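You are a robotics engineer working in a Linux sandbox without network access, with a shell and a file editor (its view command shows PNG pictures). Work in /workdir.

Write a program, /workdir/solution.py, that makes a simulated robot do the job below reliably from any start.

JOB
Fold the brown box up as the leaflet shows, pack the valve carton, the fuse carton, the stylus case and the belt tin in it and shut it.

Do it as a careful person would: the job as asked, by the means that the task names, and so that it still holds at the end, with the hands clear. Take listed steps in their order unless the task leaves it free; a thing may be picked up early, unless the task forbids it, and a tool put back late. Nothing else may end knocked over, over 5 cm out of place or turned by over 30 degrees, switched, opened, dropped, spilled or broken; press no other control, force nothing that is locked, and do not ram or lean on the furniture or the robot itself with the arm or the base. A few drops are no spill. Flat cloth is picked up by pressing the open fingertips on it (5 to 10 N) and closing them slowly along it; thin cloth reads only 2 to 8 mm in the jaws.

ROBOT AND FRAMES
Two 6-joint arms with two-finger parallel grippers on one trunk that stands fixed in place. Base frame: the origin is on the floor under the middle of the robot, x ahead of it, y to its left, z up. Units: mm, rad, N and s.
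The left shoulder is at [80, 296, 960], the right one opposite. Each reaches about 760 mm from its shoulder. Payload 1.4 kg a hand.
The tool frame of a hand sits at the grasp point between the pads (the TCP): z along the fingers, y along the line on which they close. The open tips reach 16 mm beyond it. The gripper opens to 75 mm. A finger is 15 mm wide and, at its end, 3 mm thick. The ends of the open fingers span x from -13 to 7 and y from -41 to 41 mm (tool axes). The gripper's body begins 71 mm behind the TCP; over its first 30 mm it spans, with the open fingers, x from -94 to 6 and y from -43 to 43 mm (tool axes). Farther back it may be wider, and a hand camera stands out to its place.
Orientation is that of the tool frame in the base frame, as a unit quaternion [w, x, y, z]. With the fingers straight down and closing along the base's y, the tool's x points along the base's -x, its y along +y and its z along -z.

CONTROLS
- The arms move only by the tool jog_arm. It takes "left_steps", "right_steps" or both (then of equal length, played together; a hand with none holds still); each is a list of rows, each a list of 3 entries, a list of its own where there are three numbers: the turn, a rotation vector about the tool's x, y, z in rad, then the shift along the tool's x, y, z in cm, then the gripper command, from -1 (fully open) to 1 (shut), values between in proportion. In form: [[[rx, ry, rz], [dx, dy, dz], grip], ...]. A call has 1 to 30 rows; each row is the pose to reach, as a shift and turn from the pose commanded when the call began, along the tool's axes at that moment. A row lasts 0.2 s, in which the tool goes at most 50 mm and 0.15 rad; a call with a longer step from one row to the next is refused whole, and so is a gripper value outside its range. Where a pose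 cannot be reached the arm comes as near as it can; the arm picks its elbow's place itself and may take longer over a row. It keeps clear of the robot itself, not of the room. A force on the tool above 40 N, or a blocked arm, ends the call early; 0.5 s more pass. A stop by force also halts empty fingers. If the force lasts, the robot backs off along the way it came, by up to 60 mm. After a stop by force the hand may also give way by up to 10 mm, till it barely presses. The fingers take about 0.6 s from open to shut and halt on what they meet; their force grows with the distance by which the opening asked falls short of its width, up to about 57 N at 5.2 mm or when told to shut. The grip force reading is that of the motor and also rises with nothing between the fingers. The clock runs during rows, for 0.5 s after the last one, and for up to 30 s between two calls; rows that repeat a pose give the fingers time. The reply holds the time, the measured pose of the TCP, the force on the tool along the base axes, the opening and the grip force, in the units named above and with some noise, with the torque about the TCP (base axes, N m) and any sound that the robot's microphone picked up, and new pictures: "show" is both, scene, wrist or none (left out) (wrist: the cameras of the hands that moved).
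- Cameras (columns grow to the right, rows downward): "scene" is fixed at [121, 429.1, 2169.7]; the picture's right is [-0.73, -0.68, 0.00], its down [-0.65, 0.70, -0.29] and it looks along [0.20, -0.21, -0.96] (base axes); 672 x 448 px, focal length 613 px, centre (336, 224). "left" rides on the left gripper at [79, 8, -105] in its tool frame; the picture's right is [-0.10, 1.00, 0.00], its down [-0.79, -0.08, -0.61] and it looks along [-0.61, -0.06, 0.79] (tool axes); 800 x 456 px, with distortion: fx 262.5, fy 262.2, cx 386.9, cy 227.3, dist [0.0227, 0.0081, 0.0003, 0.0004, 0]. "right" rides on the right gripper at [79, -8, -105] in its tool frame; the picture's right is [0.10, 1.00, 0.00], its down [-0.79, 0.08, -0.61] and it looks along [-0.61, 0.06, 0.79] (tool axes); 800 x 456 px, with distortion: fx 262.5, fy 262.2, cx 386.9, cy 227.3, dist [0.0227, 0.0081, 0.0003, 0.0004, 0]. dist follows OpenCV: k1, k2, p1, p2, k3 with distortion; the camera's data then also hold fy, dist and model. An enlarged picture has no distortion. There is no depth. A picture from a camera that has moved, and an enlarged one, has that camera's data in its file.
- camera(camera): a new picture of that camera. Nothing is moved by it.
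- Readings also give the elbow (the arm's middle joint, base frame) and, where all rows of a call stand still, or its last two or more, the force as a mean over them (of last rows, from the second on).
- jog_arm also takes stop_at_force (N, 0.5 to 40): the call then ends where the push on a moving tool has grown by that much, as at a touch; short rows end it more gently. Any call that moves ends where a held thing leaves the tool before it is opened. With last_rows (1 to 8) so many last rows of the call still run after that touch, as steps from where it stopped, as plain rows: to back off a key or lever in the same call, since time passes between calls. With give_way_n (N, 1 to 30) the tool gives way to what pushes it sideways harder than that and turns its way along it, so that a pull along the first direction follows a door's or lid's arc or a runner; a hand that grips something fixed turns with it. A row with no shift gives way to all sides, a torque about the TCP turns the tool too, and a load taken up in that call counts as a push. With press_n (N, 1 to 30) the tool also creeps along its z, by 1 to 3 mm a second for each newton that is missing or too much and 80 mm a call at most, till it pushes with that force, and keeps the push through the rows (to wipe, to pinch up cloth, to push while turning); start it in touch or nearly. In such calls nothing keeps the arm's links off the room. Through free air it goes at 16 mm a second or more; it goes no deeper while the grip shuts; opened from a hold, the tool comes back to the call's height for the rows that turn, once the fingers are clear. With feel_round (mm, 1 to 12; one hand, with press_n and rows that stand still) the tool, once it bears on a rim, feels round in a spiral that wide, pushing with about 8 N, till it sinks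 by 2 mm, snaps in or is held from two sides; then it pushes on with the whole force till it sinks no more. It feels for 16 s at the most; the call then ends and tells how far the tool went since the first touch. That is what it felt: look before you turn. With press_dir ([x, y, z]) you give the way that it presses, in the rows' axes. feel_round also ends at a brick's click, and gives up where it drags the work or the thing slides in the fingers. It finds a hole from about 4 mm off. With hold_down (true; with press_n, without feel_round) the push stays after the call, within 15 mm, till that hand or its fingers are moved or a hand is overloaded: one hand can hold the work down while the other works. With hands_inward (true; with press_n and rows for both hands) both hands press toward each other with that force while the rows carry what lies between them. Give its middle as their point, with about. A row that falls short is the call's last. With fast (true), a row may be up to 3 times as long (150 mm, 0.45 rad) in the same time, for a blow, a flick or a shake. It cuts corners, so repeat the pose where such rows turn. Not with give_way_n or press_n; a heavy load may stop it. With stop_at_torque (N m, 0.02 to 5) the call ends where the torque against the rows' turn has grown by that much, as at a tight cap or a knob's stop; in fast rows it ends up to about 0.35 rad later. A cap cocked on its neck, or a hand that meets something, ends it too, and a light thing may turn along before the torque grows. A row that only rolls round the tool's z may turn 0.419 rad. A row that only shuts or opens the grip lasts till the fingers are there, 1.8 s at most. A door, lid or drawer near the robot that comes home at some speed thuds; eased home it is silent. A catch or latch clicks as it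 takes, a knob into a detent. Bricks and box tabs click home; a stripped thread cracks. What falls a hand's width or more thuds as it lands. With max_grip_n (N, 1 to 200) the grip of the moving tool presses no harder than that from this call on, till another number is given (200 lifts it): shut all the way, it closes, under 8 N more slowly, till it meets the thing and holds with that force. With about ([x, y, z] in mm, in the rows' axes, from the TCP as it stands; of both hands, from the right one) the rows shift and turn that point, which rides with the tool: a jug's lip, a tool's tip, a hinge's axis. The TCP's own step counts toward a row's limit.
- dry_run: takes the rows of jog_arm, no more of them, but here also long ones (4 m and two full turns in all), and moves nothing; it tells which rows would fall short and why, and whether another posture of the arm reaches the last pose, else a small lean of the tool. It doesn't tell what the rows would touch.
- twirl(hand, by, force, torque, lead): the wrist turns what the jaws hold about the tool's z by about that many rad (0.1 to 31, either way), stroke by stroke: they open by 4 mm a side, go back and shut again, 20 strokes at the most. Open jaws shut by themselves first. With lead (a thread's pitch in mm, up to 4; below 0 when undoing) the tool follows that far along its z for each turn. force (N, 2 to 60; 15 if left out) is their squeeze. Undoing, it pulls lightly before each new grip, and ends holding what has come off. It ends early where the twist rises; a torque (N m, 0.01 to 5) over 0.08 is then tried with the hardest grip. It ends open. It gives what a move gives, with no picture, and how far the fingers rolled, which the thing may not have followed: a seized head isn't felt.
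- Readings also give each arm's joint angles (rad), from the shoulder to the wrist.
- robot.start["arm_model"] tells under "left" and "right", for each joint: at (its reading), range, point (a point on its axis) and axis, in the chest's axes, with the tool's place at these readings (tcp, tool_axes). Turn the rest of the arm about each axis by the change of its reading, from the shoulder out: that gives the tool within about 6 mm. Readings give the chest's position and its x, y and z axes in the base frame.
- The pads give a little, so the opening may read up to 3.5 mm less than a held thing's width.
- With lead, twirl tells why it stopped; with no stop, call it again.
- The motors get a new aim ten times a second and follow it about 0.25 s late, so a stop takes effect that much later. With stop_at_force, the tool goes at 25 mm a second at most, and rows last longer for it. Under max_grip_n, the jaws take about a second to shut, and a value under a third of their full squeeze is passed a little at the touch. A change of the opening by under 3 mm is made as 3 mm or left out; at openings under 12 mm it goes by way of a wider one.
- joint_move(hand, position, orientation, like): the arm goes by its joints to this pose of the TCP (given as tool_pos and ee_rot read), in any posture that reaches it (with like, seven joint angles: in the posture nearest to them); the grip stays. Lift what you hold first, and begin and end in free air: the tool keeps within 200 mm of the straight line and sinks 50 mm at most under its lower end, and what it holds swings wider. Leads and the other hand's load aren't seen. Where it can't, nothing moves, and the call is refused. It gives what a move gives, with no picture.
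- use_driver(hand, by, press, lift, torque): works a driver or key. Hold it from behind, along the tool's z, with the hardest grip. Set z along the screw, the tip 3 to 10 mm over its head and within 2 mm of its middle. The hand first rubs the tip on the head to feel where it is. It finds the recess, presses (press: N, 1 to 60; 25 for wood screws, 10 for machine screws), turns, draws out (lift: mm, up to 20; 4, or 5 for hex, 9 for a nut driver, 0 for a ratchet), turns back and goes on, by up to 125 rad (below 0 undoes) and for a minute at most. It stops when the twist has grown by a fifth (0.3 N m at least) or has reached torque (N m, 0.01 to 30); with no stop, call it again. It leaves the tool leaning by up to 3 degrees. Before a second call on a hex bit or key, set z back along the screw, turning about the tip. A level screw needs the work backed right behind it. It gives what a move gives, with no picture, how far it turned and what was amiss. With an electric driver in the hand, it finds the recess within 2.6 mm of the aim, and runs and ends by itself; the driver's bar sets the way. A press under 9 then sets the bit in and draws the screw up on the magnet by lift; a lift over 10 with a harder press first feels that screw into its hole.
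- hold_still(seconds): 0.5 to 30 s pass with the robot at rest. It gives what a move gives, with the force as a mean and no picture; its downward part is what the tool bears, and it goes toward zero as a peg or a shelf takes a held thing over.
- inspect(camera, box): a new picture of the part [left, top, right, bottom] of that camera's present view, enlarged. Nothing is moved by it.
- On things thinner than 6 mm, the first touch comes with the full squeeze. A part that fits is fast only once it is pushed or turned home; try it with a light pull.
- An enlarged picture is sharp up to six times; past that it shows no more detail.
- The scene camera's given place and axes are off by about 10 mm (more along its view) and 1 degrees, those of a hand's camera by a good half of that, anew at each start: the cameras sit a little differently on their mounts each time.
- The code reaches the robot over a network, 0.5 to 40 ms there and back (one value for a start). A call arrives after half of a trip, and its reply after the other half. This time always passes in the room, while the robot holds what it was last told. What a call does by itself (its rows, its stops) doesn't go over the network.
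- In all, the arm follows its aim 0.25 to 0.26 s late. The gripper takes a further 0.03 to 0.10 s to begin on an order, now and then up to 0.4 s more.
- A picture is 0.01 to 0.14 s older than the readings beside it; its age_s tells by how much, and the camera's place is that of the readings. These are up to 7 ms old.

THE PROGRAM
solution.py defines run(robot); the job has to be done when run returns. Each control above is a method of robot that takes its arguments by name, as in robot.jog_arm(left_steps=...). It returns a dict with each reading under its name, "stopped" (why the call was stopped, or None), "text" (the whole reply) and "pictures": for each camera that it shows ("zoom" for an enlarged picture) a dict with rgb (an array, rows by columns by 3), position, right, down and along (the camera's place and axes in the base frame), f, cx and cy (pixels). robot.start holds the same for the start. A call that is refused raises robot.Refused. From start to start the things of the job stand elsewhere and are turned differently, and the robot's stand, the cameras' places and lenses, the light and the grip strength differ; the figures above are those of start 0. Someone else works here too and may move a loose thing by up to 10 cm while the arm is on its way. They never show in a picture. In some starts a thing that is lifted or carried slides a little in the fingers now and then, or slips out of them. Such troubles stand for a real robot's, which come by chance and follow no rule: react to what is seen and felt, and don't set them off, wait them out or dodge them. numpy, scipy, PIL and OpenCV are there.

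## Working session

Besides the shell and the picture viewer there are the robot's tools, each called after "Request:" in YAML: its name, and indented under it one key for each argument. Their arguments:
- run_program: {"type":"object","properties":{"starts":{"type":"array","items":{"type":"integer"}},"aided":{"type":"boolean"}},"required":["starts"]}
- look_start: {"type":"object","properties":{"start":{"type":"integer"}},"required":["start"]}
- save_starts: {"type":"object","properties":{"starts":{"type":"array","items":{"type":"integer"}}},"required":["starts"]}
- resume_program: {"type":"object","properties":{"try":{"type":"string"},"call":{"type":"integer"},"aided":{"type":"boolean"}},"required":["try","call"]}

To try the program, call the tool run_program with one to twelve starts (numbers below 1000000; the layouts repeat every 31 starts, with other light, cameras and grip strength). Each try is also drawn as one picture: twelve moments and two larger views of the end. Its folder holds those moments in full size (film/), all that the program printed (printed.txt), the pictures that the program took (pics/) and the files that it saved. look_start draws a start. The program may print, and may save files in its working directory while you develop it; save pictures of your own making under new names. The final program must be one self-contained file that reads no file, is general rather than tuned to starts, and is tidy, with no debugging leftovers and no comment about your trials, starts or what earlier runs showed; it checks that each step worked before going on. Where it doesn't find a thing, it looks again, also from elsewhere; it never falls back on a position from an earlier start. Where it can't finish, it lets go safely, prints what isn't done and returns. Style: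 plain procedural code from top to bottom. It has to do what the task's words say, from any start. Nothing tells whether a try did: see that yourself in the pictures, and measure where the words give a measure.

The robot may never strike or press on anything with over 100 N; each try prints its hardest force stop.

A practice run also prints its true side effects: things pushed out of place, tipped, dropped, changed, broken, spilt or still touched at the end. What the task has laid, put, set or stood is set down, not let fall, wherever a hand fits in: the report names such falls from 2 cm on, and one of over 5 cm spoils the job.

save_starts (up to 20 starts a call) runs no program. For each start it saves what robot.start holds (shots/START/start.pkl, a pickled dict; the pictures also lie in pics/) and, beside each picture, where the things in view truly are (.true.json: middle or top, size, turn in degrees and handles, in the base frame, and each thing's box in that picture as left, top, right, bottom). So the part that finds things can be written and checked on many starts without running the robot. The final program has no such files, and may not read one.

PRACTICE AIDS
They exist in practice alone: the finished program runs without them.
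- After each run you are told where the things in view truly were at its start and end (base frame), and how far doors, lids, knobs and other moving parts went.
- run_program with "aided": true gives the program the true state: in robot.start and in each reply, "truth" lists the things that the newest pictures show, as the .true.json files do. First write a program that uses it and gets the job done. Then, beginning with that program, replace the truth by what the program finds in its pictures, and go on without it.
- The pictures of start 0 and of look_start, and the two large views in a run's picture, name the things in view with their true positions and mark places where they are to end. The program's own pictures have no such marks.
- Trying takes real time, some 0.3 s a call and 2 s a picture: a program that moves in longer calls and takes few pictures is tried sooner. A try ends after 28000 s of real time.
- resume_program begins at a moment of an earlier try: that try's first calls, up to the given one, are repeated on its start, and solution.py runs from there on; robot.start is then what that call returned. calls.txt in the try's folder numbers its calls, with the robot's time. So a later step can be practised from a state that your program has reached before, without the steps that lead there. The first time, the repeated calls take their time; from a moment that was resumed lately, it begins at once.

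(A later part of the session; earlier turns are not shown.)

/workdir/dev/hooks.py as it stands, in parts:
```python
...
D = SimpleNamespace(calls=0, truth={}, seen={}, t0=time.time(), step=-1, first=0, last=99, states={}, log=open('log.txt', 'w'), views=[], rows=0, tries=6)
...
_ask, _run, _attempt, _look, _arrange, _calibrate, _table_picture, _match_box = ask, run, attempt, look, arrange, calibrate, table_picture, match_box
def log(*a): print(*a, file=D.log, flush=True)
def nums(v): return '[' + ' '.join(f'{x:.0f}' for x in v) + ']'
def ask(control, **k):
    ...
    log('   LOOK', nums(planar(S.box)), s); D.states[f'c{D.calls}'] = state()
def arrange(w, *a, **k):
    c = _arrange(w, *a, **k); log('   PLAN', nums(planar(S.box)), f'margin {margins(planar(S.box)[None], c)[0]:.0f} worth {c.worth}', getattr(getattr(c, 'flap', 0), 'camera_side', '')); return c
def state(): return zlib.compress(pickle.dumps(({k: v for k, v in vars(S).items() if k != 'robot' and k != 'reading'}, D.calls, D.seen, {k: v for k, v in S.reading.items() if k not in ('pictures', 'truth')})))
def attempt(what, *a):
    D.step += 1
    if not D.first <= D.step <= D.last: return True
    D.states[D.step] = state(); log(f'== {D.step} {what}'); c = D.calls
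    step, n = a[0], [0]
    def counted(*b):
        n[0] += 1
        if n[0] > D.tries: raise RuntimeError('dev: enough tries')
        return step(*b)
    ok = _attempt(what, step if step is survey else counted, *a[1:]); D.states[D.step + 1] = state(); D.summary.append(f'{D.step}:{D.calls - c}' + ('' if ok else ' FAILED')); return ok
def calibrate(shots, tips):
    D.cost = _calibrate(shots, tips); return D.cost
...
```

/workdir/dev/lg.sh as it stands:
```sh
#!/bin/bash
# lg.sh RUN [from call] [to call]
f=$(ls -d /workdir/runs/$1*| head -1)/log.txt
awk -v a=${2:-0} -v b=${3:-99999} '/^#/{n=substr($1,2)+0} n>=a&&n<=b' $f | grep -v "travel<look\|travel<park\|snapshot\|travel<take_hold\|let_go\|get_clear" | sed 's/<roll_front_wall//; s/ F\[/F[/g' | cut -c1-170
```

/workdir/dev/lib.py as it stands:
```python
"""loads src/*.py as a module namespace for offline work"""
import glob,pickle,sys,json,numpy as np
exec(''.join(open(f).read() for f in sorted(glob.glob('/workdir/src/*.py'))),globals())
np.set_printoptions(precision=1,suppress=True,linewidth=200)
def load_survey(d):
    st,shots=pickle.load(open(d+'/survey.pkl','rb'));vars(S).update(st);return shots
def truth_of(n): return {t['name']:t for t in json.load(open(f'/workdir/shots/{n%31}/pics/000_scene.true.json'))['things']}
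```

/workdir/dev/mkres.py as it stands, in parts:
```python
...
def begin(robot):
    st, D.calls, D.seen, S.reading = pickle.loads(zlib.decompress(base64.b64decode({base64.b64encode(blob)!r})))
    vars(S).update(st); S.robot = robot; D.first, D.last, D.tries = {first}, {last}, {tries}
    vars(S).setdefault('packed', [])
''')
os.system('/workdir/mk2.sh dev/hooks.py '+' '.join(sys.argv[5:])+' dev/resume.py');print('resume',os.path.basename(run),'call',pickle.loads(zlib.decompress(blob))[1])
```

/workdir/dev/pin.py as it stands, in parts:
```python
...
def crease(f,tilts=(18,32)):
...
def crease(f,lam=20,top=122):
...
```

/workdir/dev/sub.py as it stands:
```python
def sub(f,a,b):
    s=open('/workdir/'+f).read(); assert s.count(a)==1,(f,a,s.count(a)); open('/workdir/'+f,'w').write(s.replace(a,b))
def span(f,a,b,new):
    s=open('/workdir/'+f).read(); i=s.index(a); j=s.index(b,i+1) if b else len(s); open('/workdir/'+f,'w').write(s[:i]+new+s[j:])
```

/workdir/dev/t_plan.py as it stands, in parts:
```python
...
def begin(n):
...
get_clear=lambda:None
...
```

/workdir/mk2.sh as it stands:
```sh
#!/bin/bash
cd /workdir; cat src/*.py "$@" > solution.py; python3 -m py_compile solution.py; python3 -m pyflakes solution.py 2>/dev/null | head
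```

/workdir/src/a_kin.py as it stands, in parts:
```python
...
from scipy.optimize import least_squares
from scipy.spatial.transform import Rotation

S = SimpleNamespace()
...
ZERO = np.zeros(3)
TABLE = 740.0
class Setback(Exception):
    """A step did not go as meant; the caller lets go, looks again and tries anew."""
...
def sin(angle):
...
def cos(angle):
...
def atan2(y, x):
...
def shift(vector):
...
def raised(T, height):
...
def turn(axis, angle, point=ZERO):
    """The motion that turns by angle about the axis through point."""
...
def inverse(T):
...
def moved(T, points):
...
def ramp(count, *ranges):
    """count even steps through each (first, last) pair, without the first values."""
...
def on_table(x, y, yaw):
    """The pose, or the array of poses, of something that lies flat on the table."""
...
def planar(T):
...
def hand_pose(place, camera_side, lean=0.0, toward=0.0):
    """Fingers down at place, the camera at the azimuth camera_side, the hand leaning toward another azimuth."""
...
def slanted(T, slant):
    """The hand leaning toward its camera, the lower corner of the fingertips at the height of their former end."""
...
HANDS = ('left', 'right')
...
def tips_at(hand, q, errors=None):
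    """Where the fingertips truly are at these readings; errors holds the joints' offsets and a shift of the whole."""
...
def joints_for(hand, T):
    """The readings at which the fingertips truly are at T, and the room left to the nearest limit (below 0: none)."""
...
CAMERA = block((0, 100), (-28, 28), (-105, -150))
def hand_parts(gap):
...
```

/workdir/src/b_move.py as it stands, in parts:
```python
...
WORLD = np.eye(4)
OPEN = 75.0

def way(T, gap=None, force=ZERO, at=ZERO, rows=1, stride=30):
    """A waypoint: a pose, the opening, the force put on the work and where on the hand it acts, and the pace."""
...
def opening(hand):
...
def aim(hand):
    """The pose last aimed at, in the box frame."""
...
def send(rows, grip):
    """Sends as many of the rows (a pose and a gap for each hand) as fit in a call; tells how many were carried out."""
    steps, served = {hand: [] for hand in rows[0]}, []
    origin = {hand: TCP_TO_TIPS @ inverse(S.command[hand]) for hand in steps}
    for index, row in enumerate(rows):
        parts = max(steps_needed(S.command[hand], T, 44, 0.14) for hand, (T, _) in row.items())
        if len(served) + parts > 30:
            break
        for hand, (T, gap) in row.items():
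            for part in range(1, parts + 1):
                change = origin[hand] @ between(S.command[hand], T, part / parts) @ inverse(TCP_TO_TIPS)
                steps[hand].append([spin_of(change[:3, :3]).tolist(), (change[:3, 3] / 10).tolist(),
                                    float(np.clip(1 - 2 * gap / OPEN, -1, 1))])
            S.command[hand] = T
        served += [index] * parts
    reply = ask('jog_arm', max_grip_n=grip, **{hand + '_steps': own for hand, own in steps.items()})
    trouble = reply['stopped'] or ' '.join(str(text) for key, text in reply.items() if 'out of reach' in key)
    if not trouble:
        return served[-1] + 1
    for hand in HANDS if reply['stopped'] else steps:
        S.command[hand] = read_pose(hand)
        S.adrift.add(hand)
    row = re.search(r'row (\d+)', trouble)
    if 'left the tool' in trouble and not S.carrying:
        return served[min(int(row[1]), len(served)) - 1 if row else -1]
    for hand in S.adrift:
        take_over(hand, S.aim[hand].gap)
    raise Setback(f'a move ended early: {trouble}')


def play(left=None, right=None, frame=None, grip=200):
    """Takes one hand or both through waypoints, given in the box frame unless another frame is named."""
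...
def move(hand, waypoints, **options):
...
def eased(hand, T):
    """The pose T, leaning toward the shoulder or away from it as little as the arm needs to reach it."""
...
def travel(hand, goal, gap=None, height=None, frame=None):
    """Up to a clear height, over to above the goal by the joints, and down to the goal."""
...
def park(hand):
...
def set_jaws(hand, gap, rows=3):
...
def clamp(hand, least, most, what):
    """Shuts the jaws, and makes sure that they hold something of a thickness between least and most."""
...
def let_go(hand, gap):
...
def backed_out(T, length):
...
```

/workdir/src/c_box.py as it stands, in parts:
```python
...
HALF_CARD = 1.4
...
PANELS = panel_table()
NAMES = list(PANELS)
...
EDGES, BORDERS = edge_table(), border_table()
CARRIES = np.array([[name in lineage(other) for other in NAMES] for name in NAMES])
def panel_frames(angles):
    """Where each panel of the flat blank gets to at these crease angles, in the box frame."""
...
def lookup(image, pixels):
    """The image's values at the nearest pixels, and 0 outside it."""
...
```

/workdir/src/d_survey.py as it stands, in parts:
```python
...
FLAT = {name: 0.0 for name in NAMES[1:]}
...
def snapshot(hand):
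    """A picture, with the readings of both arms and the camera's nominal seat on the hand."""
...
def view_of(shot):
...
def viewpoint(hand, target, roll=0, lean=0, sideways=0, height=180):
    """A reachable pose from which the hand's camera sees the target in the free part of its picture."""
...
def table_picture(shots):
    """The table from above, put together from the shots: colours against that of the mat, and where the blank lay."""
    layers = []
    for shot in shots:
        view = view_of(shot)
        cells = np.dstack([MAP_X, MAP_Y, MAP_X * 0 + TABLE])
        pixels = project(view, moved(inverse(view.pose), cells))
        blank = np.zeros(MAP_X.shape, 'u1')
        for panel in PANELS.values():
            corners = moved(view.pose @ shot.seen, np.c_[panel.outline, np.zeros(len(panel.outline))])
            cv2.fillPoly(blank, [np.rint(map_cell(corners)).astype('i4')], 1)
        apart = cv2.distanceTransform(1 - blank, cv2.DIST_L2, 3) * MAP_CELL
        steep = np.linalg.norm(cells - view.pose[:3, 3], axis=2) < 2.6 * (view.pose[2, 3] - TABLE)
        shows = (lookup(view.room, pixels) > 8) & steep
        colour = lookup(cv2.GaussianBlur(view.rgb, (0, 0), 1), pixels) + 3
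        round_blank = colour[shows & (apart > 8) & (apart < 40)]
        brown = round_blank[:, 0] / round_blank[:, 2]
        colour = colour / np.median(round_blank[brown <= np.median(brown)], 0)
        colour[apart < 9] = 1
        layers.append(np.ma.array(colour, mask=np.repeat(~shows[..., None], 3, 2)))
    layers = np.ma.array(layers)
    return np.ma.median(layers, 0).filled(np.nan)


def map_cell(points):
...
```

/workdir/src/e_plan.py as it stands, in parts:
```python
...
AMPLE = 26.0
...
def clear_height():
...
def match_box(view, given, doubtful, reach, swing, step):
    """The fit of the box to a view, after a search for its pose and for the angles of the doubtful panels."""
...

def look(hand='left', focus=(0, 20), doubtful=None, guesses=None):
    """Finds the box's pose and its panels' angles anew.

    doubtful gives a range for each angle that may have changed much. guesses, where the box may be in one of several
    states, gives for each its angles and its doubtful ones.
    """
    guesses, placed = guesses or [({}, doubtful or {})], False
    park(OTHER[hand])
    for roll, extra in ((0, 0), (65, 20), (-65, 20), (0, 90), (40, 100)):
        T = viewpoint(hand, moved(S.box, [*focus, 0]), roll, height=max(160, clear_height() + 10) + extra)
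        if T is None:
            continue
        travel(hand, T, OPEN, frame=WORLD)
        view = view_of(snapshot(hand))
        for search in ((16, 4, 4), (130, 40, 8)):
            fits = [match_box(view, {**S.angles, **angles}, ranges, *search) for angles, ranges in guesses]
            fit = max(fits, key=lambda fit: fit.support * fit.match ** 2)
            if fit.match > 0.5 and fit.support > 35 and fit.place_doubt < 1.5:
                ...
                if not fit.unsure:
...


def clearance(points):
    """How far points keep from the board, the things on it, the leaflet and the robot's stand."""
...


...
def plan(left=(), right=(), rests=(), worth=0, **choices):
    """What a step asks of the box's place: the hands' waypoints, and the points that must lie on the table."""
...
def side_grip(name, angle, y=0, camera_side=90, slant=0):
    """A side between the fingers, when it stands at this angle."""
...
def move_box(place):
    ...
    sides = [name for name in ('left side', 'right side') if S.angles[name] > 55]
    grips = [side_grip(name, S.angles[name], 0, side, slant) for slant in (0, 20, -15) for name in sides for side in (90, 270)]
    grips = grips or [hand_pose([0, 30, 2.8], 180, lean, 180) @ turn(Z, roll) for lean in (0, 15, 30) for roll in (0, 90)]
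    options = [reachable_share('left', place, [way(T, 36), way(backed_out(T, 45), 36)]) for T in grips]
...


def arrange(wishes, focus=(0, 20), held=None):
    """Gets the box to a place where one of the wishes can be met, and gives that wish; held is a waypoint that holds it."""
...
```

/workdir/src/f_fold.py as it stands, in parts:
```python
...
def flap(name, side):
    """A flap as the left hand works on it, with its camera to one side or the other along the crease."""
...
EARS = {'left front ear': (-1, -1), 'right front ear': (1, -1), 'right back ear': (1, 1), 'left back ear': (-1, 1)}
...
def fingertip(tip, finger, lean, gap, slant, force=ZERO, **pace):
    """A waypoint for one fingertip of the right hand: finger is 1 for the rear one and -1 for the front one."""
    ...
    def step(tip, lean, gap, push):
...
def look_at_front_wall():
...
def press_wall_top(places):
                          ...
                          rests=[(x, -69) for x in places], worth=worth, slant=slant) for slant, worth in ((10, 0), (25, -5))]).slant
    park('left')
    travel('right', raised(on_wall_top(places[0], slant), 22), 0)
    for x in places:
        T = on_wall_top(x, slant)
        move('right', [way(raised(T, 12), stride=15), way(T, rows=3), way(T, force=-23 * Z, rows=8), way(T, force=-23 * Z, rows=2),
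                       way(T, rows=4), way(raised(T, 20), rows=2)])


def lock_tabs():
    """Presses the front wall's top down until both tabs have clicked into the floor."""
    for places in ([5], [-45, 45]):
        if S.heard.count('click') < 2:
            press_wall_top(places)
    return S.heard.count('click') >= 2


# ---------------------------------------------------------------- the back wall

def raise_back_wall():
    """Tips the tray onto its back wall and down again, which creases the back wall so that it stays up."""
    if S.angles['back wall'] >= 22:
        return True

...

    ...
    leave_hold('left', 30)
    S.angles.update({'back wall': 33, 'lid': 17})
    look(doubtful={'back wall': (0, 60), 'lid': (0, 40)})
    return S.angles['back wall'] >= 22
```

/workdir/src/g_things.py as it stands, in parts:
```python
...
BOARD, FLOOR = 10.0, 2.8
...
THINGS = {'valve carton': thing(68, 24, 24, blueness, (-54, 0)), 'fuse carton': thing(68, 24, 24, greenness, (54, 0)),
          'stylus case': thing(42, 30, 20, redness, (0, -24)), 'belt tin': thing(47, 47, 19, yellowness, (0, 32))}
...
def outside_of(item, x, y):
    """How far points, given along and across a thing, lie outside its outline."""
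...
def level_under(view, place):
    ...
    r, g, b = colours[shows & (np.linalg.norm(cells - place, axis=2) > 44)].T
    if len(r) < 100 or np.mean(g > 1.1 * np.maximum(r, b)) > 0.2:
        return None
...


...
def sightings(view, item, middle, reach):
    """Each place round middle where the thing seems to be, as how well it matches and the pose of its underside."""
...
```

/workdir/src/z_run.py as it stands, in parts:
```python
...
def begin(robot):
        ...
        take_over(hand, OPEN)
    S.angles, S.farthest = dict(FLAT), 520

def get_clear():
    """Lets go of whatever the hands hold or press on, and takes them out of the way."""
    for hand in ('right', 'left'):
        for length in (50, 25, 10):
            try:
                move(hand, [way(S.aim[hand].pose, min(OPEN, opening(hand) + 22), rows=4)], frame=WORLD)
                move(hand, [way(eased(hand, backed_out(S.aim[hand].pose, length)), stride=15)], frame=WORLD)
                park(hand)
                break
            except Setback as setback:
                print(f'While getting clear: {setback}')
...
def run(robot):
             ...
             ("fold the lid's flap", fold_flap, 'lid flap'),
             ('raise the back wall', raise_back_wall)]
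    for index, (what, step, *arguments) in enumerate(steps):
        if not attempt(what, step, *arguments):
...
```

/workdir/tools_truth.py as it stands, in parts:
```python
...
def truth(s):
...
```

```bash
cd /workdir; cat > src/h_pack.py <<'EOF'


# ---------------------------------------------------------------- packing

GRIP_HEIGHT, HOVER, GENTLE = 7.0, 55.0, 20
LOOKOUTS = [((450, -180), 0, 240), ((520, -130), 50, 170), ((380, -150), -50, 170), ((540, -280), -40, 170),
            ((360, -290), 40, 170), ((420, 20), 0, 230)]


def spot_thing(view, name, middle, reach):
    """Notes where the thing lies, if the view shows it."""
    score, T = max(sightings(view, THINGS[name], middle, reach), key=lambda sighting: sighting[0], default=(0, None))
    if score > 0.5:
        S.places[name] = T
    return score > 0.5


def search_for(name):
    """Looks for a thing round where it was last seen, and then over the board and the box from several places."""
    near = [(S.places.pop(name)[:2, 3], 0, 170)] if name in S.places else []
    for middle, roll, height in near + LOOKOUTS + [(S.box[:2, 3], 0, 200)]:
        T = viewpoint('right', np.r_[middle, TABLE], roll, height=max(height, clear_height()))
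        if T is not None:
            travel('right', T, OPEN, frame=WORLD)
            view = view_of(snapshot('right'))
            for other in THINGS:
                if other not in S.places:
                    spot_thing(view, other, middle, 280)
            if name in S.places:
                return
    raise Setback(f'the {name} was not found')


def grip_margin(name, T, gap):
    """The margin, of reach and of room, that the open hand has when it comes down to T."""
    corners = moved(T, np.vstack(hand_parts(gap)[:3] + [CAMERA]))
    margins_ = [200 * (joints_for('right', raised(T, height))[1] - 0.02) for height in (0, HOVER)]
    margins_.append(min(lookup(S.from_leaflet, map_cell(corners)).min() - 12, AMPLE))
    low = moved(T, [(x, sign * (gap / 2 + 5), -12) for x in (-18, -6, 6) for sign in (-1, 1)])
    for other, place in S.places.items():
        if other != name:
            margins_.append(4 * outside_of(THINGS[other], *moved(inverse(place), low)[:, :2].T).min())
    if min(margins_) > -10:
        margins_.append(4 * room_round(inverse(S.box) @ T, gap))
    return min(margins_)


def choose_grip(name, gap, liked):
    """The best pose for the hand across the thing, given in the thing's frame, and its slant."""
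    best = (-np.inf,)
    for lean, slant in sorted(((lean, slant) for lean in (0, -10, 10, -20, 20) for slant in (0, 14, 28, -12)), key=lambda pair: abs(pair[0])):
        cost = 0.8 * abs(lean) + 0.25 * abs(slant - liked) + 8 * (abs(slant - liked) > 15)
        for side in range(0, 360, 30 if THINGS[name].round else 180):
            if best[0] < AMPLE - cost:
                T = slanted(hand_pose([0, 0, GRIP_HEIGHT + 0.25 * abs(lean)], side, lean, side + 90), slant)
                margin = grip_margin(name, S.places[name] @ T, gap)
                best = max(best, (margin - cost - 50 * (margin < 1), margin, slant, T), key=lambda option: option[0])
    if best[1] < -5:
        raise Setback(f'the {name} lies where the hand cannot take it')
    return best[3], best[2]


def pick_up(name, liked):
    """Hovers over the thing until a picture shows it right under the hand, and takes it; gives the hand's slant."""
    item = THINGS[name]
    gap = item.width + 22
    for _ in range(5):
        if name not in S.places:
            search_for(name)
        before, (grip, slant) = S.places[name], choose_grip(name, gap, liked)
        travel('right', raised(before @ grip, HOVER), OPEN, 85, WORLD)
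        if not spot_thing(view_of(snapshot('right')), name, before[:2, 3], 130):
            search_for(name)
            continue
        x, y, yaw = planar(inverse(before) @ S.places[name])
        yaw = 0 if item.round else (yaw + 90) % 180 - 90
        if np.hypot(x, y) < 14 and abs(yaw) < 15:
            T = raised(before @ shift([x, y, 0]) @ turn(Z, yaw) @ grip, S.places[name][2, 3] - before[2, 3])
            move('right', [way(raised(T, 35), gap, rows=3), way(raised(T, 24), rows=2), way(T, stride=8), way(T)], frame=WORLD)
            S.carrying = T
            clamp('right', item.width - 5, item.width + 4, name)
            return slant
    raise Setback(f'the {name} was not where it had been seen')


def carry_to(goal, height):
    """Takes what the right hand holds to above goal: low, and at that height only near the box's walls."""
    def lifted(T):
        apart = (abs(moved(inverse(S.box), T[:3, 3])[:2]) - [97, 69]).max()
        return eased('right', raised(T, TABLE + np.interp(apart, [50, 90], [height, height - 18]) - T[2, 3]))

    first, last = (joints_for('right', lifted(T))[0] for T in (S.aim['right'].pose, goal))
    count = int(abs(last - first).max() / 0.09) + 1
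    path = [lifted(tips_at('right', first + (last - first) * k / count)) for k in range(count + 1)]
    move('right', [way(path[0], stride=12)] + [way(T, stride=22) for T in path[1:]] + [way(path[-1])], frame=WORLD)


def set_down(T):
    """Lowers what the right hand holds until it bears on what is under it, and lets go of it."""
    move('right', [way(raised(T, 14), stride=12), way(raised(T, -3), stride=4), way(raised(T, -3))], frame=WORLD)
    S.carrying = None
    let_go('right', opening('right') + 14)
    move('right', [way(raised(T, 22), stride=10), way(eased('right', raised(T, HOVER + 8)), stride=15)], frame=WORLD)


def placing(name, side, slant):
    return slanted(hand_pose([*THINGS[name].spot, FLOOR + GRIP_HEIGHT], side), slant)


def is_packed(name):
    x, y, yaw = planar(inverse(S.box) @ S.places[name]) if name in S.places else (999, 0, 0)
    return np.hypot(*(np.array([x, y]) - THINGS[name].spot)) < 12 and (THINGS[name].round or abs(cos(yaw)) < 0.4)


def pack(name):
    """Puts one thing in its spot in the box, and makes sure by a picture that it lies there."""
    wanted = list(THINGS)[list(THINGS).index(name):]
    inside = {other: inverse(S.box) @ S.places[other] for other in S.places if is_packed(other)}
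    wish = arrange([plan(right=[way(raised(placing(other, side, slant), up), 40) for other in wanted for up in (0, 68)],
                         rests=[(x, y) for x in (-54, 54) for y in (-30, 30)], worth=worth, side=side, slant=slant)
                    for side, slant, worth in ((270, 14, 0), (270, 28, -6), (270, 0, -4))])
    S.places.update({other: S.box @ T for other, T in inside.items()})
    park('left')
    if name not in inside:
        slant = pick_up(name, wish.slant)
        T, height = placing(name, wish.side, wish.slant), 70 + THINGS[name].length / 2 * abs(sin(slant - wish.slant))
        for _ in range(3):
            before = S.box
            carry_to(S.box @ T, height)
            if not see_box(view_of(snapshot('right')), [({}, {})]):
                raise Setback('the box was not made out from above it')
            if np.linalg.norm((S.box @ T - before @ T)[:3, 3]) < 12:
                break
        move('right', [way(raised(T, 58), rows=2)])
        set_down(S.box @ T)
        set_jaws('right', OPEN, 2)
        del S.places[name]
        spot_thing(view_of(snapshot('right')), name, (S.box @ T)[:2, 3], 130)
    return is_packed(name)
EOF
cat > src/i_shut.py <<'EOF'


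# ---------------------------------------------------------------- shutting the lid

LID_X = -10


def rearward(angle):
    return np.array([0, cos(angle), sin(angle)])


def on_lid(wall, lid, reach):
    """The point of the lid's outer face that lies reach from its crease."""
    return [LID_X, 69, HALF_CARD] + 48 * rearward(wall) + reach * rearward(wall + lid) - HALF_CARD * rearward(wall + lid + 90)


def behind_lid(wall, lid, reach, force=ZERO, gap=0, **pace):
    """The left hand's front finger behind the lid."""
    total = wall + lid
    tip = on_lid(wall, lid, reach) if total > 65 else on_lid(wall, lid, 129) - (129 - reach) * rearward(65)
    return fingertip(tip + 2.3 * cos(np.clip(total - 65, 0, 90)) * Y, -1, 35, gap, np.interp(total, [50, 120], [27, 14]), force, **pace)


def astride_lid(lid, down, forward, **pace):
    """The left hand's front finger pressing the lid down, and its rear one holding the back wall up."""
    tip = on_lid(90, lid, 50)
    _, back, up = np.array([LID_X, 71.5, 38]) - tip
    point = fingertip(tip, -1, atan2(-up, back), np.hypot(back, up), 14, [0, -forward, -down], **pace)
    point.at = point.at * (down - forward) / (down + forward + 1e-6)
    return point


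def on_front_wall(press=0, **pace):
    return fingertip([LID_X, -58, 50.5], 1, -56, 0, 0, [0, 3 * (press > 5), -press], **pace)


def shoehorn(y, z, push=0, down=0, **pace):
    """The right hand's shut fingers, whose rear face bears on the edge of the lid's flap."""
    return fingertip([LID_X, y, z], 1, -24, 0, 0, [0, push, -down], **pace)


def at_flap_edge(angle, push, **pace):
    _, y, z = on_lid(90, 64, 129) + 39.6 * rearward(154 + angle)
    return shoehorn(y - 2, max(57, z - 14), push, 0.22 * push, **pace)


def look_at_lid():
    upright = dict.fromkeys(('left back ear', 'right back ear'), 88)
    shut = {'back wall': 88, 'lid': 91, 'lid flap': 90, 'left lid wing': 90, 'right lid wing': 90, **upright}
    ajar = [({'back wall': wall, 'lid': lid, 'lid flap': 62}, {'lid': (lid - 20, lid + 20), 'lid flap': (30, 90)})
            for wall, lid in ((33, 20), (50, 35), (55, 55), (70, 55), (85, 62))]
    look(guesses=[(shut, {})] + ajar)


def lid_is_shut():
    return S.angles['back wall'] > 80 and S.angles['back wall'] + S.angles['lid'] > 173


def shut_lid():
    """The left hand brings the lid over and presses it down while the right one guides its flap in behind the front wall."""
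    if lid_is_shut():
        return True
    wall, lid = S.angles['back wall'], S.angles['lid']
    reach = np.interp(wall + lid, [50, 120], [105, 76])
    first = shift(22 * rearward(max(wall + lid, 90) - 90)) @ behind_lid(wall, lid, reach).pose
    arrange([plan([way(first, 0), way(backed_out(first, 50), 0), behind_lid(62, 24, 90), behind_lid(90, 30, 76), astride_lid(58, 0, 0), astride_lid(86, 0, 0)],
                  [on_front_wall(), way(raised(on_front_wall().pose, 25), 0), shoehorn(-118, 75), shoehorn(-48, 38), shoehorn(-80, 100)],
                  [(LID_X, -69), (LID_X, 69)])])
    travel('left', backed_out(first, 50), 0)
    move('left', [way(first, stride=15)])
    T = on_front_wall().pose
    travel('right', raised(T, 25), 0, 100)
    move('right', [way(raised(T, 8), rows=2), way(T, rows=3), on_front_wall(4, rows=2), on_front_wall(15, rows=5)])
    half = max(30, min(lid, 55))
    move('left', [behind_lid(a, b, far, force * rearward(max(a + b, 65) + 100))
                  for a, b, far, force in ramp(14, (wall, 90), (lid, half), (reach, 76), (1.5, 2.6))])
    move('left', [behind_lid(90, b, far, force * rearward(way_), gap)
                  for b, far, force, way_, gap in ramp(10, (half, 58), (76, 50), (2.6, 4.2), (190 + half, 268), (0, 60))]
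         + [astride_lid(58, 4.2, 0, rows=3)])
    move('right', [way(T, rows=4), way(raised(T, 7), rows=2), way(shift([0, -55, 14]) @ T, stride=15),
                   way(shift([0, -30, 0]) @ at_flap_edge(46, 0).pose, rows=2), way(shift([0, -16, 0]) @ at_flap_edge(46, 0).pose, rows=2)])
    tuck = list(zip(range(46, 95, 8), (1, 2, 3, 3.8, 4.4, 4.8, 5.2)))
    play([astride_lid(60, 4.2, 0.7 * push, rows=2) for _, push in tuck], [at_flap_edge(angle, push, rows=2) for angle, push in tuck])
    play([astride_lid(64, 5.5, 4, rows=4), astride_lid(70, 9, 4, rows=4)], [shoehorn(-49, 56, 5.5, rows=4), shoehorn(-48, 39, 5.5, rows=4)])
    play([astride_lid(76, 15, 3, rows=4), astride_lid(82, 19, 1, rows=4)], [shoehorn(-50, 39, 4, rows=4), shoehorn(-53, 42, 1, rows=4)])
    play([astride_lid(86, 16, 0, rows=4), astride_lid(90, 12, 3, rows=4)], [shoehorn(-62, 58, rows=4), shoehorn(-80, 100, rows=4)])
    move('left', [way(aim('left'), rows=5), way(raised(aim('left'), 90), stride=10)])
    look_at_lid()
    return lid_is_shut()
EOF
python3 - <<'EOF'
exec(open('/workdir/dev/sub.py').read())
sub('src/g_things.py','len(r) < 100','len(r) < 650')
f='src/e_plan.py'
span(f,'def look(','def clearance(','''def see_box(view, guesses):
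    """The best fit of the box to a view, whose pose and angles are then taken on; None if none is good."""
    for search in ((16, 4, 4), (130, 40, 8)):
        fits = [match_box(view, {**S.angles, **angles}, ranges, *search) for angles, ranges in guesses]
        fit = max(fits, key=lambda fit: fit.support * fit.match ** 2)
        if fit.match > 0.5 and fit.support > 35 and fit.place_doubt < 1.5:
            inside = {name: inverse(S.box) @ S.places[name] for name in S.places if is_packed(name)}
            S.box, S.angles = on_table(*planar(fit.box)), fit.angles
            S.places.update({name: S.box @ T for name, T in inside.items()})
            return fit
    return None


def look(focus=(0, 20), doubtful=None, guesses=None):
    """Finds the box's pose and its panels' angles anew, with the left hand's camera.

    doubtful gives a range for each angle that may have changed much. guesses, where the box may be in one of several
    states, gives for each its angles and its doubtful ones.
    """
    guesses, placed = guesses or [({}, doubtful or {})], False
    park('right')
    for roll, extra in ((0, 0), (65, 20), (-65, 20), (0, 90), (40, 100)):
        T = viewpoint('left', moved(S.box, [*focus, 0]), roll, height=max(160, clear_height() + 10) + extra)
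        if T is None:
            continue
        travel('left', T, OPEN, frame=WORLD)
        fit = see_box(view_of(snapshot('left')), guesses)
        if fit:
            guesses, placed = [({}, fit.unsure)], True
            if not fit.unsure:
                return
    if not placed:
        raise Setback('the box was not made out')


def room_round(T, gap, held=None):
    """How far a hand at T, in the box frame, keeps from the edges of all panels but a held one and what that carries."""
    frames = panel_frames(S.angles)[EDGES.panel]
    points = moved(inverse(T), np.einsum('nij,nj->ni', frames[:, :3, :3], EDGES.point) + frames[:, :3, 3])
    points = points[~CARRIES[NAMES.index(held)][EDGES.panel]] if held else points
    return min((points @ planes[:, :3].T + planes[:, 3]).max(1).min() for planes in (ConvexHull(part).equations for part in hand_parts(gap)))


''')
# keep the things that lie in the box in the box's frame instead
sub(f,"""            inside = {name: inverse(S.box) @ S.places[name] for name in S.places if is_packed(name)}
            S.box, S.angles = on_table(*planar(fit.box)), fit.angles
            S.places.update({name: S.box @ T for name, T in inside.items()})
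""","""            S.box, S.angles = on_table(*planar(fit.box)), fit.angles
""")
sub(f,"""    grips = [side_grip(name, S.angles[name], 0, side, slant) for slant in (0, 20, -15) for name in sides for side in (90, 270)]
""","""    grips = [(side_grip(name, S.angles[name], y, side, slant), name) for slant in (0, 20, -15) for name in sides
             for side, y in ((90, -15), (270, 0))]
    grips = [T for T, name in grips if min(room_round(backed_out(T, back), 32, name) for back in (0, 42)) > 4]
""")
sub('src/a_kin.py','from scipy.spatial.transform','from scipy.spatial import ConvexHull\nfrom scipy.spatial.transform')
f='src/h_pack.py'
span(f,'def is_packed(','    wish = arrange','''def pack(name):
    """Puts one thing in its spot in the box, and makes sure by a picture that it lies there."""
    wanted = [other for other in THINGS if other not in S.packed]
''')
span(f,"    S.places.update({other",None,'''    park('left')
    item, slant = THINGS[name], pick_up(name, wish.slant)
    T = placing(name, wish.side, wish.slant)
    for _ in range(3):
        goal = S.box @ T
        carry_to(goal, 70 + item.length / 2 * abs(sin(slant - wish.slant)))
        if not see_box(view_of(snapshot('right')), [({}, {})]):
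            raise Setback('the box was not made out from above it')
        if np.linalg.norm((S.box @ T - goal)[:3, 3]) < 12:
            break
    move('right', [way(raised(T, aim('right')[2, 3] - T[2, 3]), rows=2)])
    set_down(S.box @ T)
    set_jaws('right', OPEN, 2)
    S.places[name] = raised(S.box @ shift([*item.spot, 0]) @ turn(Z, 90), FLOOR)
    if not spot_thing(view_of(snapshot('right')), name, S.places[name][:2, 3], 130):
        search_for(name)
    x, y, yaw = planar(inverse(S.box) @ S.places[name])
    if np.hypot(x - item.spot[0], y - item.spot[1]) < 12 and (item.round or abs(cos(yaw)) < 0.4):
        S.packed[name] = inverse(S.box) @ S.places.pop(name)
    return name in S.packed
''')
sub(f,"if other not in S.places:","if other not in S.places and other not in S.packed:")
sub(f,"for other, place in S.places.items():","for other, place in [*S.places.items(), *((other, S.box @ T) for other, T in S.packed.items())]:")
sub(f,"GRIP_HEIGHT, HOVER, GENTLE = 7.0, 55.0, 20","GRIP_HEIGHT, HOVER = 7.0, 55.0")
f='src/b_move.py'
sub(f,"OPEN = 75.0","OPEN, GENTLE = 75.0, 20")
sub(f,"reply = ask('jog_arm', max_grip_n=grip, **{hand + '_steps': own for hand, own in steps.items()})",
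 "reply = ask('jog_arm', max_grip_n=grip if S.carrying is None else GENTLE, **{hand + '_steps': own for hand, own in steps.items()})")
sub(f,"and not S.carrying:","and S.carrying is None:")
f='src/d_survey.py'
sub(f,"""        colour = colour / np.median(round_blank[brown <= np.median(brown)], 0)
""","""        greys[shot.hand].append(np.median(round_blank[brown <= np.median(brown)], 0))
        colour = colour / greys[shot.hand][-1]
""")
sub(f,'''    """The table from above, put together from the shots: colours against that of the mat, and where the blank lay."""
    layers = []''','''    """The table from above, put together from the shots, in colours against that of the mat, which is noted."""
    layers, greys = [], {hand: [] for hand in HANDS}''')
sub(f,"""    layers = np.ma.array(layers)
    return np.ma.median(layers, 0).filled(np.nan)""","""    S.grey = {hand: np.median(greys[hand], 0) for hand in HANDS}
    return np.ma.median(np.ma.array(layers), 0).filled(np.nan)""")
f='src/z_run.py'
sub(f,"S.angles, S.farthest = dict(FLAT), 520","S.angles, S.farthest, S.places, S.packed = dict(FLAT), 520, {}, {}")
sub(f,'''out of the way."""
''','''out of the way."""
    try:
        if S.carrying is not None and opening('right') > 15:
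            carry_to(S.carrying, 80)
            set_down(S.carrying)
    except Setback as setback:
        print(f'While putting a thing back: {setback}')
    S.carrying = None
''')
sub(f,"""('raise the back wall', raise_back_wall)]""","""('raise the back wall', raise_back_wall),
             *[(f'pack the {name}', pack, name) for name in THINGS],
             ('shut the lid', shut_lid)]""")
sub('src/f_fold.py',"""    S.angles.update({'back wall': 33, 'lid': 17})
    look(doubtful={'back wall': (0, 60), 'lid': (0, 40)})
""","""    S.angles.update({'back wall': 33, 'lid': 17})
    look(doubtful={'back wall': (0, 60), 'lid': (0, 40)})
    press_wall_top([5])
""")
sub('dev/mkres.py',"vars(S).setdefault('packed', [])","vars(S).setdefault('packed', {{}}); vars(S).setdefault('places', {{}}); vars(S).setdefault('grey', {{h: np.array([157., 149, 129]) for h in HANDS}})")
sub('dev/hooks.py',"def calibrate(shots, tips):","""_spot_thing, _choose_grip = spot_thing, choose_grip
def spot_thing(view, name, *a):
    F = sightings(view, THINGS[name], *a); ok = _spot_thing(view, name, *a); t = D.truth.get(name); s = ''
    if ok and t: p = planar(S.places[name]); s = 'err ' + nums([*(p[:2] - t['centre'][:2]), S.places[name][2, 3] + THINGS[name].height / 2 - t['centre'][2], (p[2] - t.get('yaw', 0) + 90) % 180 - 90])
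    log('   SPOT', name, [round(float(f[0]), 2) for f in F], nums(planar(S.places[name])) if ok else 'none', s); return ok
def choose_grip(name, gap, liked):
    T, slant = _choose_grip(name, gap, liked); log(f'   GRIP slant {slant} z {nums(100 * T[:3, 2])} margin {grip_margin(name, S.places[name] @ T, gap):.0f}'); return T, slant
def calibrate(shots, tips):""")
EOF
cat dev/t_plan.py; ./mk2.sh dev/hooks.py
```

```text
"""runs all steps on an ideal kinematic robot over the rough maps: places, margins, reach errors"""
exec(open('/workdir/dev/lib.py').read())
import time
L=pickle.load(open('/workdir/dev/layouts.pkl','rb'));verbose=len(sys.argv)==2;out=[];rowsn=[0,0]
def ask(control,**k):
    rowsn[0]+=1
    for h in HANDS:
        if h+'_steps' in k: rowsn[1]+=len(k[h+'_steps']);G[h]=(1-k[h+'_steps'][-1][2])*37.5
    S.heard+='click'*('press_wall_top' in [f.function for f in __import__('inspect').stack(0)[:6]]);return {'stopped':None}
G={h:75 for h in HANDS};opening=lambda h:G[h];squeeze=lambda h:50;read_joints=lambda h:S.joints[h]
def clamp(h,*a): set_jaws(h,0)
def look(hand='left',focus=(0,20),doubtful=None):
    park(OTHER[hand])
    for roll,extra in ((0,0),(65,20),(-65,20),(0,90)):
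        T=viewpoint(hand,moved(S.box,[*focus,0]),roll,height=max(160,clear_height()+10)+extra)
        if T is not None:break
        out.append(f'[noview{roll}]')
    travel(hand,T,OPEN,frame=WORLD)
_arr=arrange
def arrange(w,*a,**k):
    b=S.box;c=_arr(w,*a,**k);m=margins(planar(S.box)[None],c)[0]
    if verbose: print('   ',sys._getframe(1).f_code.co_name,planar(S.box),f'{m:.0f}','moved' if b is not S.box else '',{k:v for k,v in vars(c).items() if k in('slant','lean','worth')},getattr(c,'flap',None) and (c.flap.name,c.flap.camera_side%360))
    out.append(f"{m:.0f}{'*' if b is not S.box else ''}{'v' if c.worth else ''}");return c
def attempt(what,step,*a):
    if step is survey:return True
    out.append('|')
    try: ok=step(*a)
    except Setback as e: out.append(f'<{what}: {e}>');return False
    return ok
def begin(n):
    vars(S).update(L[n]);S.errors={h:np.zeros(15) for h in HANDS};S.angles=dict(FLAT);S.heard='';S.adrift=set();S.carrying=None
    S.aim={h:way(rest_pose(h),75) for h in HANDS};S.command={h:rest_pose(h) for h in HANDS};S.joints={h:joints_for(h,rest_pose(h))[0] for h in HANDS};S.lag={h:np.zeros(6) for h in HANDS}
get_clear=lambda:None
try: exec(open('/workdir/dev/t_plan_more.py').read())
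except FileNotFoundError: pass
for n in map(int,sys.argv[1:] or range(31)):
    out.clear();rowsn[:]=0,0;t=time.time();run(n);print(n,' '.join(out).replace(' | ','|'),rowsn if verbose else '',f'{time.time()-t:.0f}s')
```

```bash
cd /workdir; python3 - <<'EOF'
exec(open('/workdir/dev/sub.py').read())
f='src/z_run.py'
span(f,'def attempt(','    for index, (what',"""def look_after_setback(step, *arguments):
    \"\"\"Looks at the box with an open mind about the panels that the step was moving.\"\"\"
    if step is roll_front_wall:
        look_at_front_wall()
    elif step is shut_lid:
        look_at_lid()
    elif step is not survey:
        moving = {fold_ears: EARS, raise_front_wall: ['front wall'], raise_back_wall: ['back wall', 'lid']}.get(step, arguments)
        look(doubtful={name: (0, 100) for name in moving if name in PANELS})


def attempt(what, step, *arguments):
    \"\"\"Tries a step until it reports that it is done; after a setback the hands get clear and the box is looked at anew.\"\"\"
    shaken = False
    for _ in range(6):
        try:
            if shaken:
                look_after_setback(step, *arguments)
            shaken = False
            if step(*arguments):
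                return True
        except Setback as setback:
            print(f'While trying to {what}: {setback}')
            get_clear()
            shaken = True
    return False


def run(robot):
    begin(robot)
    steps = [('find the box and measure the arms', survey),
             ('fold the left side up', fold_flap, 'left side'),
             ('fold the right side up', fold_flap, 'right side'),
             ('fold the ears in', fold_ears),
             ('raise the front wall', raise_front_wall),
             ('roll the front wall over the ears', roll_front_wall),
             ('lock the tabs', lock_tabs),
             ('fold the left wing', flatten_wing, 'left lid wing'),
             ('fold the right wing', flatten_wing, 'right lid wing'),
             ("fold the lid's flap", fold_flap, 'lid flap'),
             ('raise the back wall', raise_back_wall),
             *[(f'pack the {name}', pack, name) for name in THINGS],
             ('shut the lid', shut_lid)]
""")
f='dev/hooks.py'
span(f,"    step, n = a[0], [0]","D.states[D.step + 1]","""    D.left = D.tries; D.name = a[0].__name__
    ok = _attempt(what, *a); """)
sub(f,"def arrange(w, *a, **k):\n","""_after = look_after_setback
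def look_after_setback(*a):
    _after(*a); D.left -= 1
    if D.left <= 0: raise RuntimeError('dev: enough tries')
_print = print
def print(*a): log('   !!', *a); _print(*a)
def arrange(w, *a, **k):
""")
f='dev/t_plan.py'
span(f,"def look(","_arr=arrange","""def look(focus=(0,20),doubtful=None,guesses=None):
    park('right')
    if guesses: S.angles.update(guesses[0][0])
    for roll,extra in ((0,0),(65,20),(-65,20),(0,90)):
        T=viewpoint('left',moved(S.box,[*focus,0]),roll,height=max(160,clear_height()+10)+extra)
        if T is not None:break
        out.append(f'[noview{roll}]')
    travel('left',T,OPEN,frame=WORLD)
snapshot=view_of=lambda h:None;see_box=lambda *a:True;true_pose=lambda h:S.aim[h].pose
def spot_thing(view,name,*a):
    if name not in S.places: S.places[name]=ITEMS[name]
    return True
_cg=choose_grip
def choose_grip(name,gap,liked):
    T,sl=_cg(name,gap,liked);out.append(f'g{grip_margin(name,S.places[name]@T,gap):.0f}/s{sl}/l{np.degrees(np.arcsin(T[2,1])):.0f}');return T,sl
""")
sub(f,"def begin(n):\n","def begin(n):\n    global ITEMS\n    T=truth_of(n);ITEMS={k:raised(on_table(*T[k]['centre'][:2],T[k].get('yaw',0)),10) for k in THINGS};S.places={};S.packed={}\n")
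EOF
./mk2.sh dev/hooks.py; time python3 dev/t_plan.py 2
```

```text
    raise_flap [431.7 161.9   8. ] 23  {'worth': 0} ('left side', 90)
    fold_flap [431.7 161.9   8. ] 23  {'worth': 0, 'lean': 20} ('left side', 90)
    fold_flap [370. 280.  -3.] 16 moved {'worth': 0} None
    raise_flap [370. 280.  -3.] 26  {'worth': 0} ('right side', 90)
    fold_flap [370. 280.  -3.] 26  {'worth': -8, 'lean': 14} ('right side', 90)
    fold_flap [370. 280.  -3.] 26  {'worth': 0} None
    fold_ears [394. 280.  -3.] 26 moved {'worth': 0} None
    raise_front_wall [406. 244.  -3.] 15 moved {'worth': 0, 'slant': 10} None
    roll_front_wall [394. 172. -10.] 9 moved {'worth': 0, 'slant': 10} None
    press_wall_top [394. 172. -10.] 26  {'worth': 0, 'slant': 10} None
    raise_flap [394. 172. -10.] 26  {'worth': 0} ('left lid wing', 270)
    fold_flap [394. 172. -10.] 26  {'worth': 0, 'lean': 20} ('left lid wing', 270)
    fold_flap [394. 172. -10.] 20  {'worth': 0} None
    flatten_wing [394. 172. -10.] 26  {'worth': 0} ('left lid wing', 270)
    raise_flap [370. 172. -10.] 26 moved {'worth': 0} ('right lid wing', 90)
    fold_flap [370. 172. -10.] 23  {'worth': -8, 'lean': 14} ('right lid wing', 90)
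    fold_flap [322. 172. -10.] 26 moved {'worth': 0} None
    flatten_wing [322. 172. -10.] 26  {'worth': 0} ('right lid wing', 90)
    raise_flap [322. 172. -10.] 26  {'worth': 0} ('lid flap', 180)
    fold_flap [322. 172. -10.] 26  {'worth': 0, 'lean': 20} ('lid flap', 180)
    fold_flap [322. 172. -10.] 26  {'worth': 0} None
    raise_back_wall [346. 196.   4.] 15 moved {'worth': 0, 'slant': 20} None
    press_wall_top [346. 196.   4.] 26  {'worth': 0, 'slant': 10} None
    pack [334. 112. -10.] 26 moved {'worth': 0, 'slant': 14} None
    pack [334. 112. -10.] 26  {'worth': 0, 'slant': 14} None
    pack [334. 112. -10.] 26  {'worth': 0, 'slant': 14} None
    pack [334. 112. -10.] 26  {'worth': 0, 'slant': 14} None
    shut_lid [334. 112. -10.] 19  {'worth': 0} None
2 | 23 23 16*|26 26v 26|26*|15*|9*|26|26 26 20 26|26* 23v 26* 26|26 26 26|15* 26|26* g26/s14/l0|26 g26/s14/l0|26 g26/s14/l0|26 g26/s14/l0|19 [356, 3342] 20s
real	0m21.082s
user	0m15.559s
sys	0m5.514s
```

```bash
cd /workdir; export OMP_NUM_THREADS=1 OPENBLAS_NUM_THREADS=1; (python3 dev/t_plan.py $(seq 0 2 30) > /tmp/p0.txt 2>&1 &) ; python3 dev/t_plan.py $(seq 1 2 29) > /tmp/p1.txt 2>&1; sleep 20; cat /tmp/p0.txt /tmp/p1.txt | sort -n | sed 's/g26\/s14\/l0/g/g' | cut -c1-330
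```

```text
0 | 26* 26 16*|19 25* 26*|26*|5*|3*v|26|26 26 26* 26*|26* 26* 21* 26|26* 26v 18|26v 26*|<pack the valve carton: there is no room for the next step>  23s
Not done: fold the right side up; fold the ears in; raise the front wall; roll the front wall over the ears; lock the tabs; fold the left wing; fold the right wing; fold the lid's flap; raise the back wall; pack the valve carton; pack the fuse carton; pack the stylus case; pack the belt tin; shut the lid.
Not done: pack the valve carton; pack the fuse carton; pack the stylus case; pack the belt tin; shut the lid.
Not done: roll the front wall over the ears; lock the tabs; fold the left wing; fold the right wing; fold the lid's flap; raise the back wall; pack the valve carton; pack the fuse carton; pack the stylus case; pack the belt tin; shut the lid.
Not done: roll the front wall over the ears; lock the tabs; fold the left wing; fold the right wing; fold the lid's flap; raise the back wall; pack the valve carton; pack the fuse carton; pack the stylus case; pack the belt tin; shut the lid.
1 | 26* 26 26*|26 26v 26|26*|13*|-6*|26|26 26 24 26|26* 23v 26* 26|26 26 26|26* 26|26v g26/s28/l0|26v g26/s28/l0|26 g|26 g|26*  21s
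2 | 23 23 16*|26 26v 26|26*|15*|9*|26|26 26 20 26|26* 23v 26* 26|26 26 26|15* 26|26* g|26 g|26 g|26 g|19  21s
3 | 26* 26v 26*|26 26 26*|26*|13*|25*v|26v|26* 26 26* 26|26* 26* 26 26|26 26 26|15* 26|26v g26/s28/l0|26v g26/s28/l0|26 g|26 g|26*  25s
4 | 26* 26 16*|19 25* 26*|19|22*v|15*|26|26* 26 26* 26*|26* 25* 19* 21|15 21 21|21v 26*|17*v g26/s28/l0|17v g26/s28/l0|25*v g26/s28/l0|25v g26/s28/l0|25  23s
5 | 20* 21* 16*|26 26v 26|26*|20*|26*|26|26 26 21 26|26* 22v 26* 26|26* 26 26|12* 26|26 g|26 g|26 g|26 g|26  17s
6 | 26 26 26*|26 26v 26|26*|2*|-3*|26|26 19 26 26|26 23v 26* 26|26 26 26|15* 26|26*v g26/s28/l0|26v g26/s28/l0|26v g26/s28/l0|26v g26/s28/l0|26  21s
7 | 26* 26 26*|26 26 26*|26*|13*|10*|26|26 26 26* 26|26* 23v 26* 26|26 26 26|26* 26|26*v g26/s28/l-10|26v g26/s28/l0|26v g26/s28/l0|26v g26/s28/l0|26  19s
8 | 26 26 26*|26 26 26*|26*|20*|26*|26|26 26 21 26|26* 22v 26* 26|26 26 26|12* 26|26 g|26 g|26 g|26 g|26  18s
9 | 26* 26 26*|26 26 26*|26*|20*|25*|26|26 26 21 26|26* 22v 26* 26|26 26 26|26* 26|26v g26/s28/l0|26v g26/s28/l0|26 g|26 g24/s14/l0|26  15s
10 | 26* 24 26*|23* 22v 26|19*|5*|6*|26|26 26 14 26|22* 22v 26* 26|26 26 26|15* 26|26* g|26 g|26 g|26 g|19  24s
11 | 26* 26 26*|26 19 26*|26*|20*|26*|26|26 26 21 26|26* 22v 26* 26|15 26 26|26* 26|26v g26/s28/l0|26v g26/s28/l0|26 g|26 g|26  16s
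12 | 26 26 26*|26 26v 26|26*|14*v|<roll the front wall over the ears: there is no room for the next step>  10s
13 | 22 22 17*|26 26v 26|26*|15*|26*|26|23 26 26* 26|26* 22v 25* 26|26 26 26|26* 26|26* g|26 g|26 g|26 g|26  16s
14 | 26* 24 26*|26 26v 26|26*|2*|<roll the front wall over the ears: there is no room for the next step>  11s
15 | 26* 26 23*|26* 26*v 26|26*|20|26*|26|26 26 21 26|26* 22v 26* 26|26 26 26|26* 26|26v g26/s28/l-20|26v g26/s28/l0|26 g|26 g|26  21s
16 | 15 15 17*|26 26v 26|26*|15*|18*|26|26 26 26* 26|26* 23v 26* 26|26 26 26|26* 26|26v g26/s28/l0|26v g26/s28/l0|26 g|26 g26/s28/l0|26  25s
17 | 26* 26 17*|26 26v 26|26*|15*|26*|26|26 26 21 26|26* 22v 26* 26|26 26 26|26* 26|26v g26/s28/l0|26v g26/s28/l0|26 g|26 g|26  19s
18 | 26* 24 22*|26 26v 26|26*|15*|26*|26|26 26 21 26|22* 22v 26* 26|26 26 26|12* 26|26 g26/s14/l-20|26 g26/s28/l0|26 g|26 g|26  16s
19 | 26* 26v 16*|26 26v 26|26*|13*|1*v|26|26 19 26 26|26 23v 26* 26|26 26 26|15* 26|22* g|26 g|26 g|26 g|26*  25s
20 | 26* 26 26*|26 26 26*|26*|20*|26*|26|23 26 26* 20|26* 22v 21* 26|26 26 26|26* 26|26* g|26 g|26 g|26 g|26  19s
21 | 25* 26 16*|19 25* 26*|19|26*|26*|26|26* 26 26* 26*|26* 25* 22* 26|15 26 26|26* 26|26* g26/s14/l-20|26 g24/s28/l0|26 g|26 g|26  22s
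22 | 26* 26 26*|26 26 26*|26*|13*|18*|26|26 26 26* 26|26* 23v 26* 26|26 26 26|26* 26|26v g26/s28/l-10|26v g26/s28/l0|26 g|26 g|26  20s
23 | 26 26 17*|26 26v 26|26*|20*|6*|26|26 26 15 24|26* 23v 26* 26|26* 26 26|12* 26|26 g|26 g|26 g|26 g|26  20s
24 | 26* 26 23*|26* 26* 26*|26*|26*|26*|26|26* 26 26* 26*|26* 26* 23* 26|19 26 26|26* 26|26* g|26 g|26 g|26 g|26  21s
25 | 22* 22* 16*|26 26v 26|26*|15*|18*|26|26 26 26* 26|26* 23v 26* 26|26 26 26|15* 26|26* g|26 g|26 g|26 g|19  24s
26 | 24* 23v 22*|14* <fold the right side up: the box is out of reach>  5s
27 | 26* 26 26*|26 26v 24|26*|24*v|21*|26|26* 26 26* 26*|26* 25* 22* 26|15 26 26|26* 26|26*v g26/s28/l0|26v g26/s28/l0|26v g26/s28/l0|26v g26/s28/l0|26  18s
28 | 26 26 26*|26 26 26*|26*|5*|7*v|26|26 26 18 26|26* 23v 26* 26|26 26 26|26* 26|26*v g26/s28/l0|26v g26/s28/l0|26v g26/s28/l0|26v g26/s28/l0|26  21s
29 | 26* 26 17*|26 26v 26|26*|15*|18*|26|26 26 26* 26|26* 23v 26* 26|26 26 26|26* 26|26v g26/s28/l0|26v g26/s28/l0|26 g|26 g26/s28/l0|26  18s
30 | 26 21 25*|25 25 26*|26*|20*|26*|26|26 26 21 26|26* 22v 26* 26|25 26 26|12* 26|26 g|26 g|26 g|26 g|26  16s
```

```bash
cd /workdir; python3 - <<'EOF'
import pickle,glob,zlib
st=pickle.load(open(glob.glob('/workdir/runs/075*')[0]+'/states.pkl','rb'))[0]
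print({k:pickle.loads(zlib.decompress(v))[1] for k,v in st.items()})
EOF
dev/lg.sh 075 | tail -12
```

```text
{5: 294, 'c302': 302, 'c341': 341, 6: 341, 7: 344, 'c357': 357, 'c367': 367, 'c378': 378}
   PLAN [394 175 -12] margin 26 worth 0 270
#368 travel<flatten_wing L d[-2 0 -2]F[1 -1 0] g74.7/0
#369 flatten_wing<counted L d[-2 0 -3]F[0 0 3] g74.7/0
#370 land<flatten_wing L d[-4 1 -3]F[1 -0 18] g74.4/0
#371 flatten_wing<counted L d[-16 0 -3]F[1 1 18] g28.9/0 LW167
#372 flatten_wing<counted L d[-7 1 -1]F[3 1 10] g71.4/0 LW87
#373 land<flatten_wing L d[-6 -1 -3]F[2 1 17] g74.7/0
#374 flatten_wing<counted L d[-19 -1 -2]F[1 3 20] g28.9/0 brown[391 174 742 -11 0] LW164
#375 flatten_wing<counted L d[-10 -1 -1]F[2 1 11] g71.4/0 LW90
#376 flatten_wing<counted L d[-1 1 0]F[0 0 -1] g71.8/0
   fit match 0.91 support 86 doubt 0.5 {'LW': (88, 0.9)}
   LOOK [393 175 -12] err [2 -1 -1] LF96/91
```

```bash
cd /workdir; python3 dev/mkres.py 075 8:378 99 2
```

```text
resume 075_start2 call 378
```

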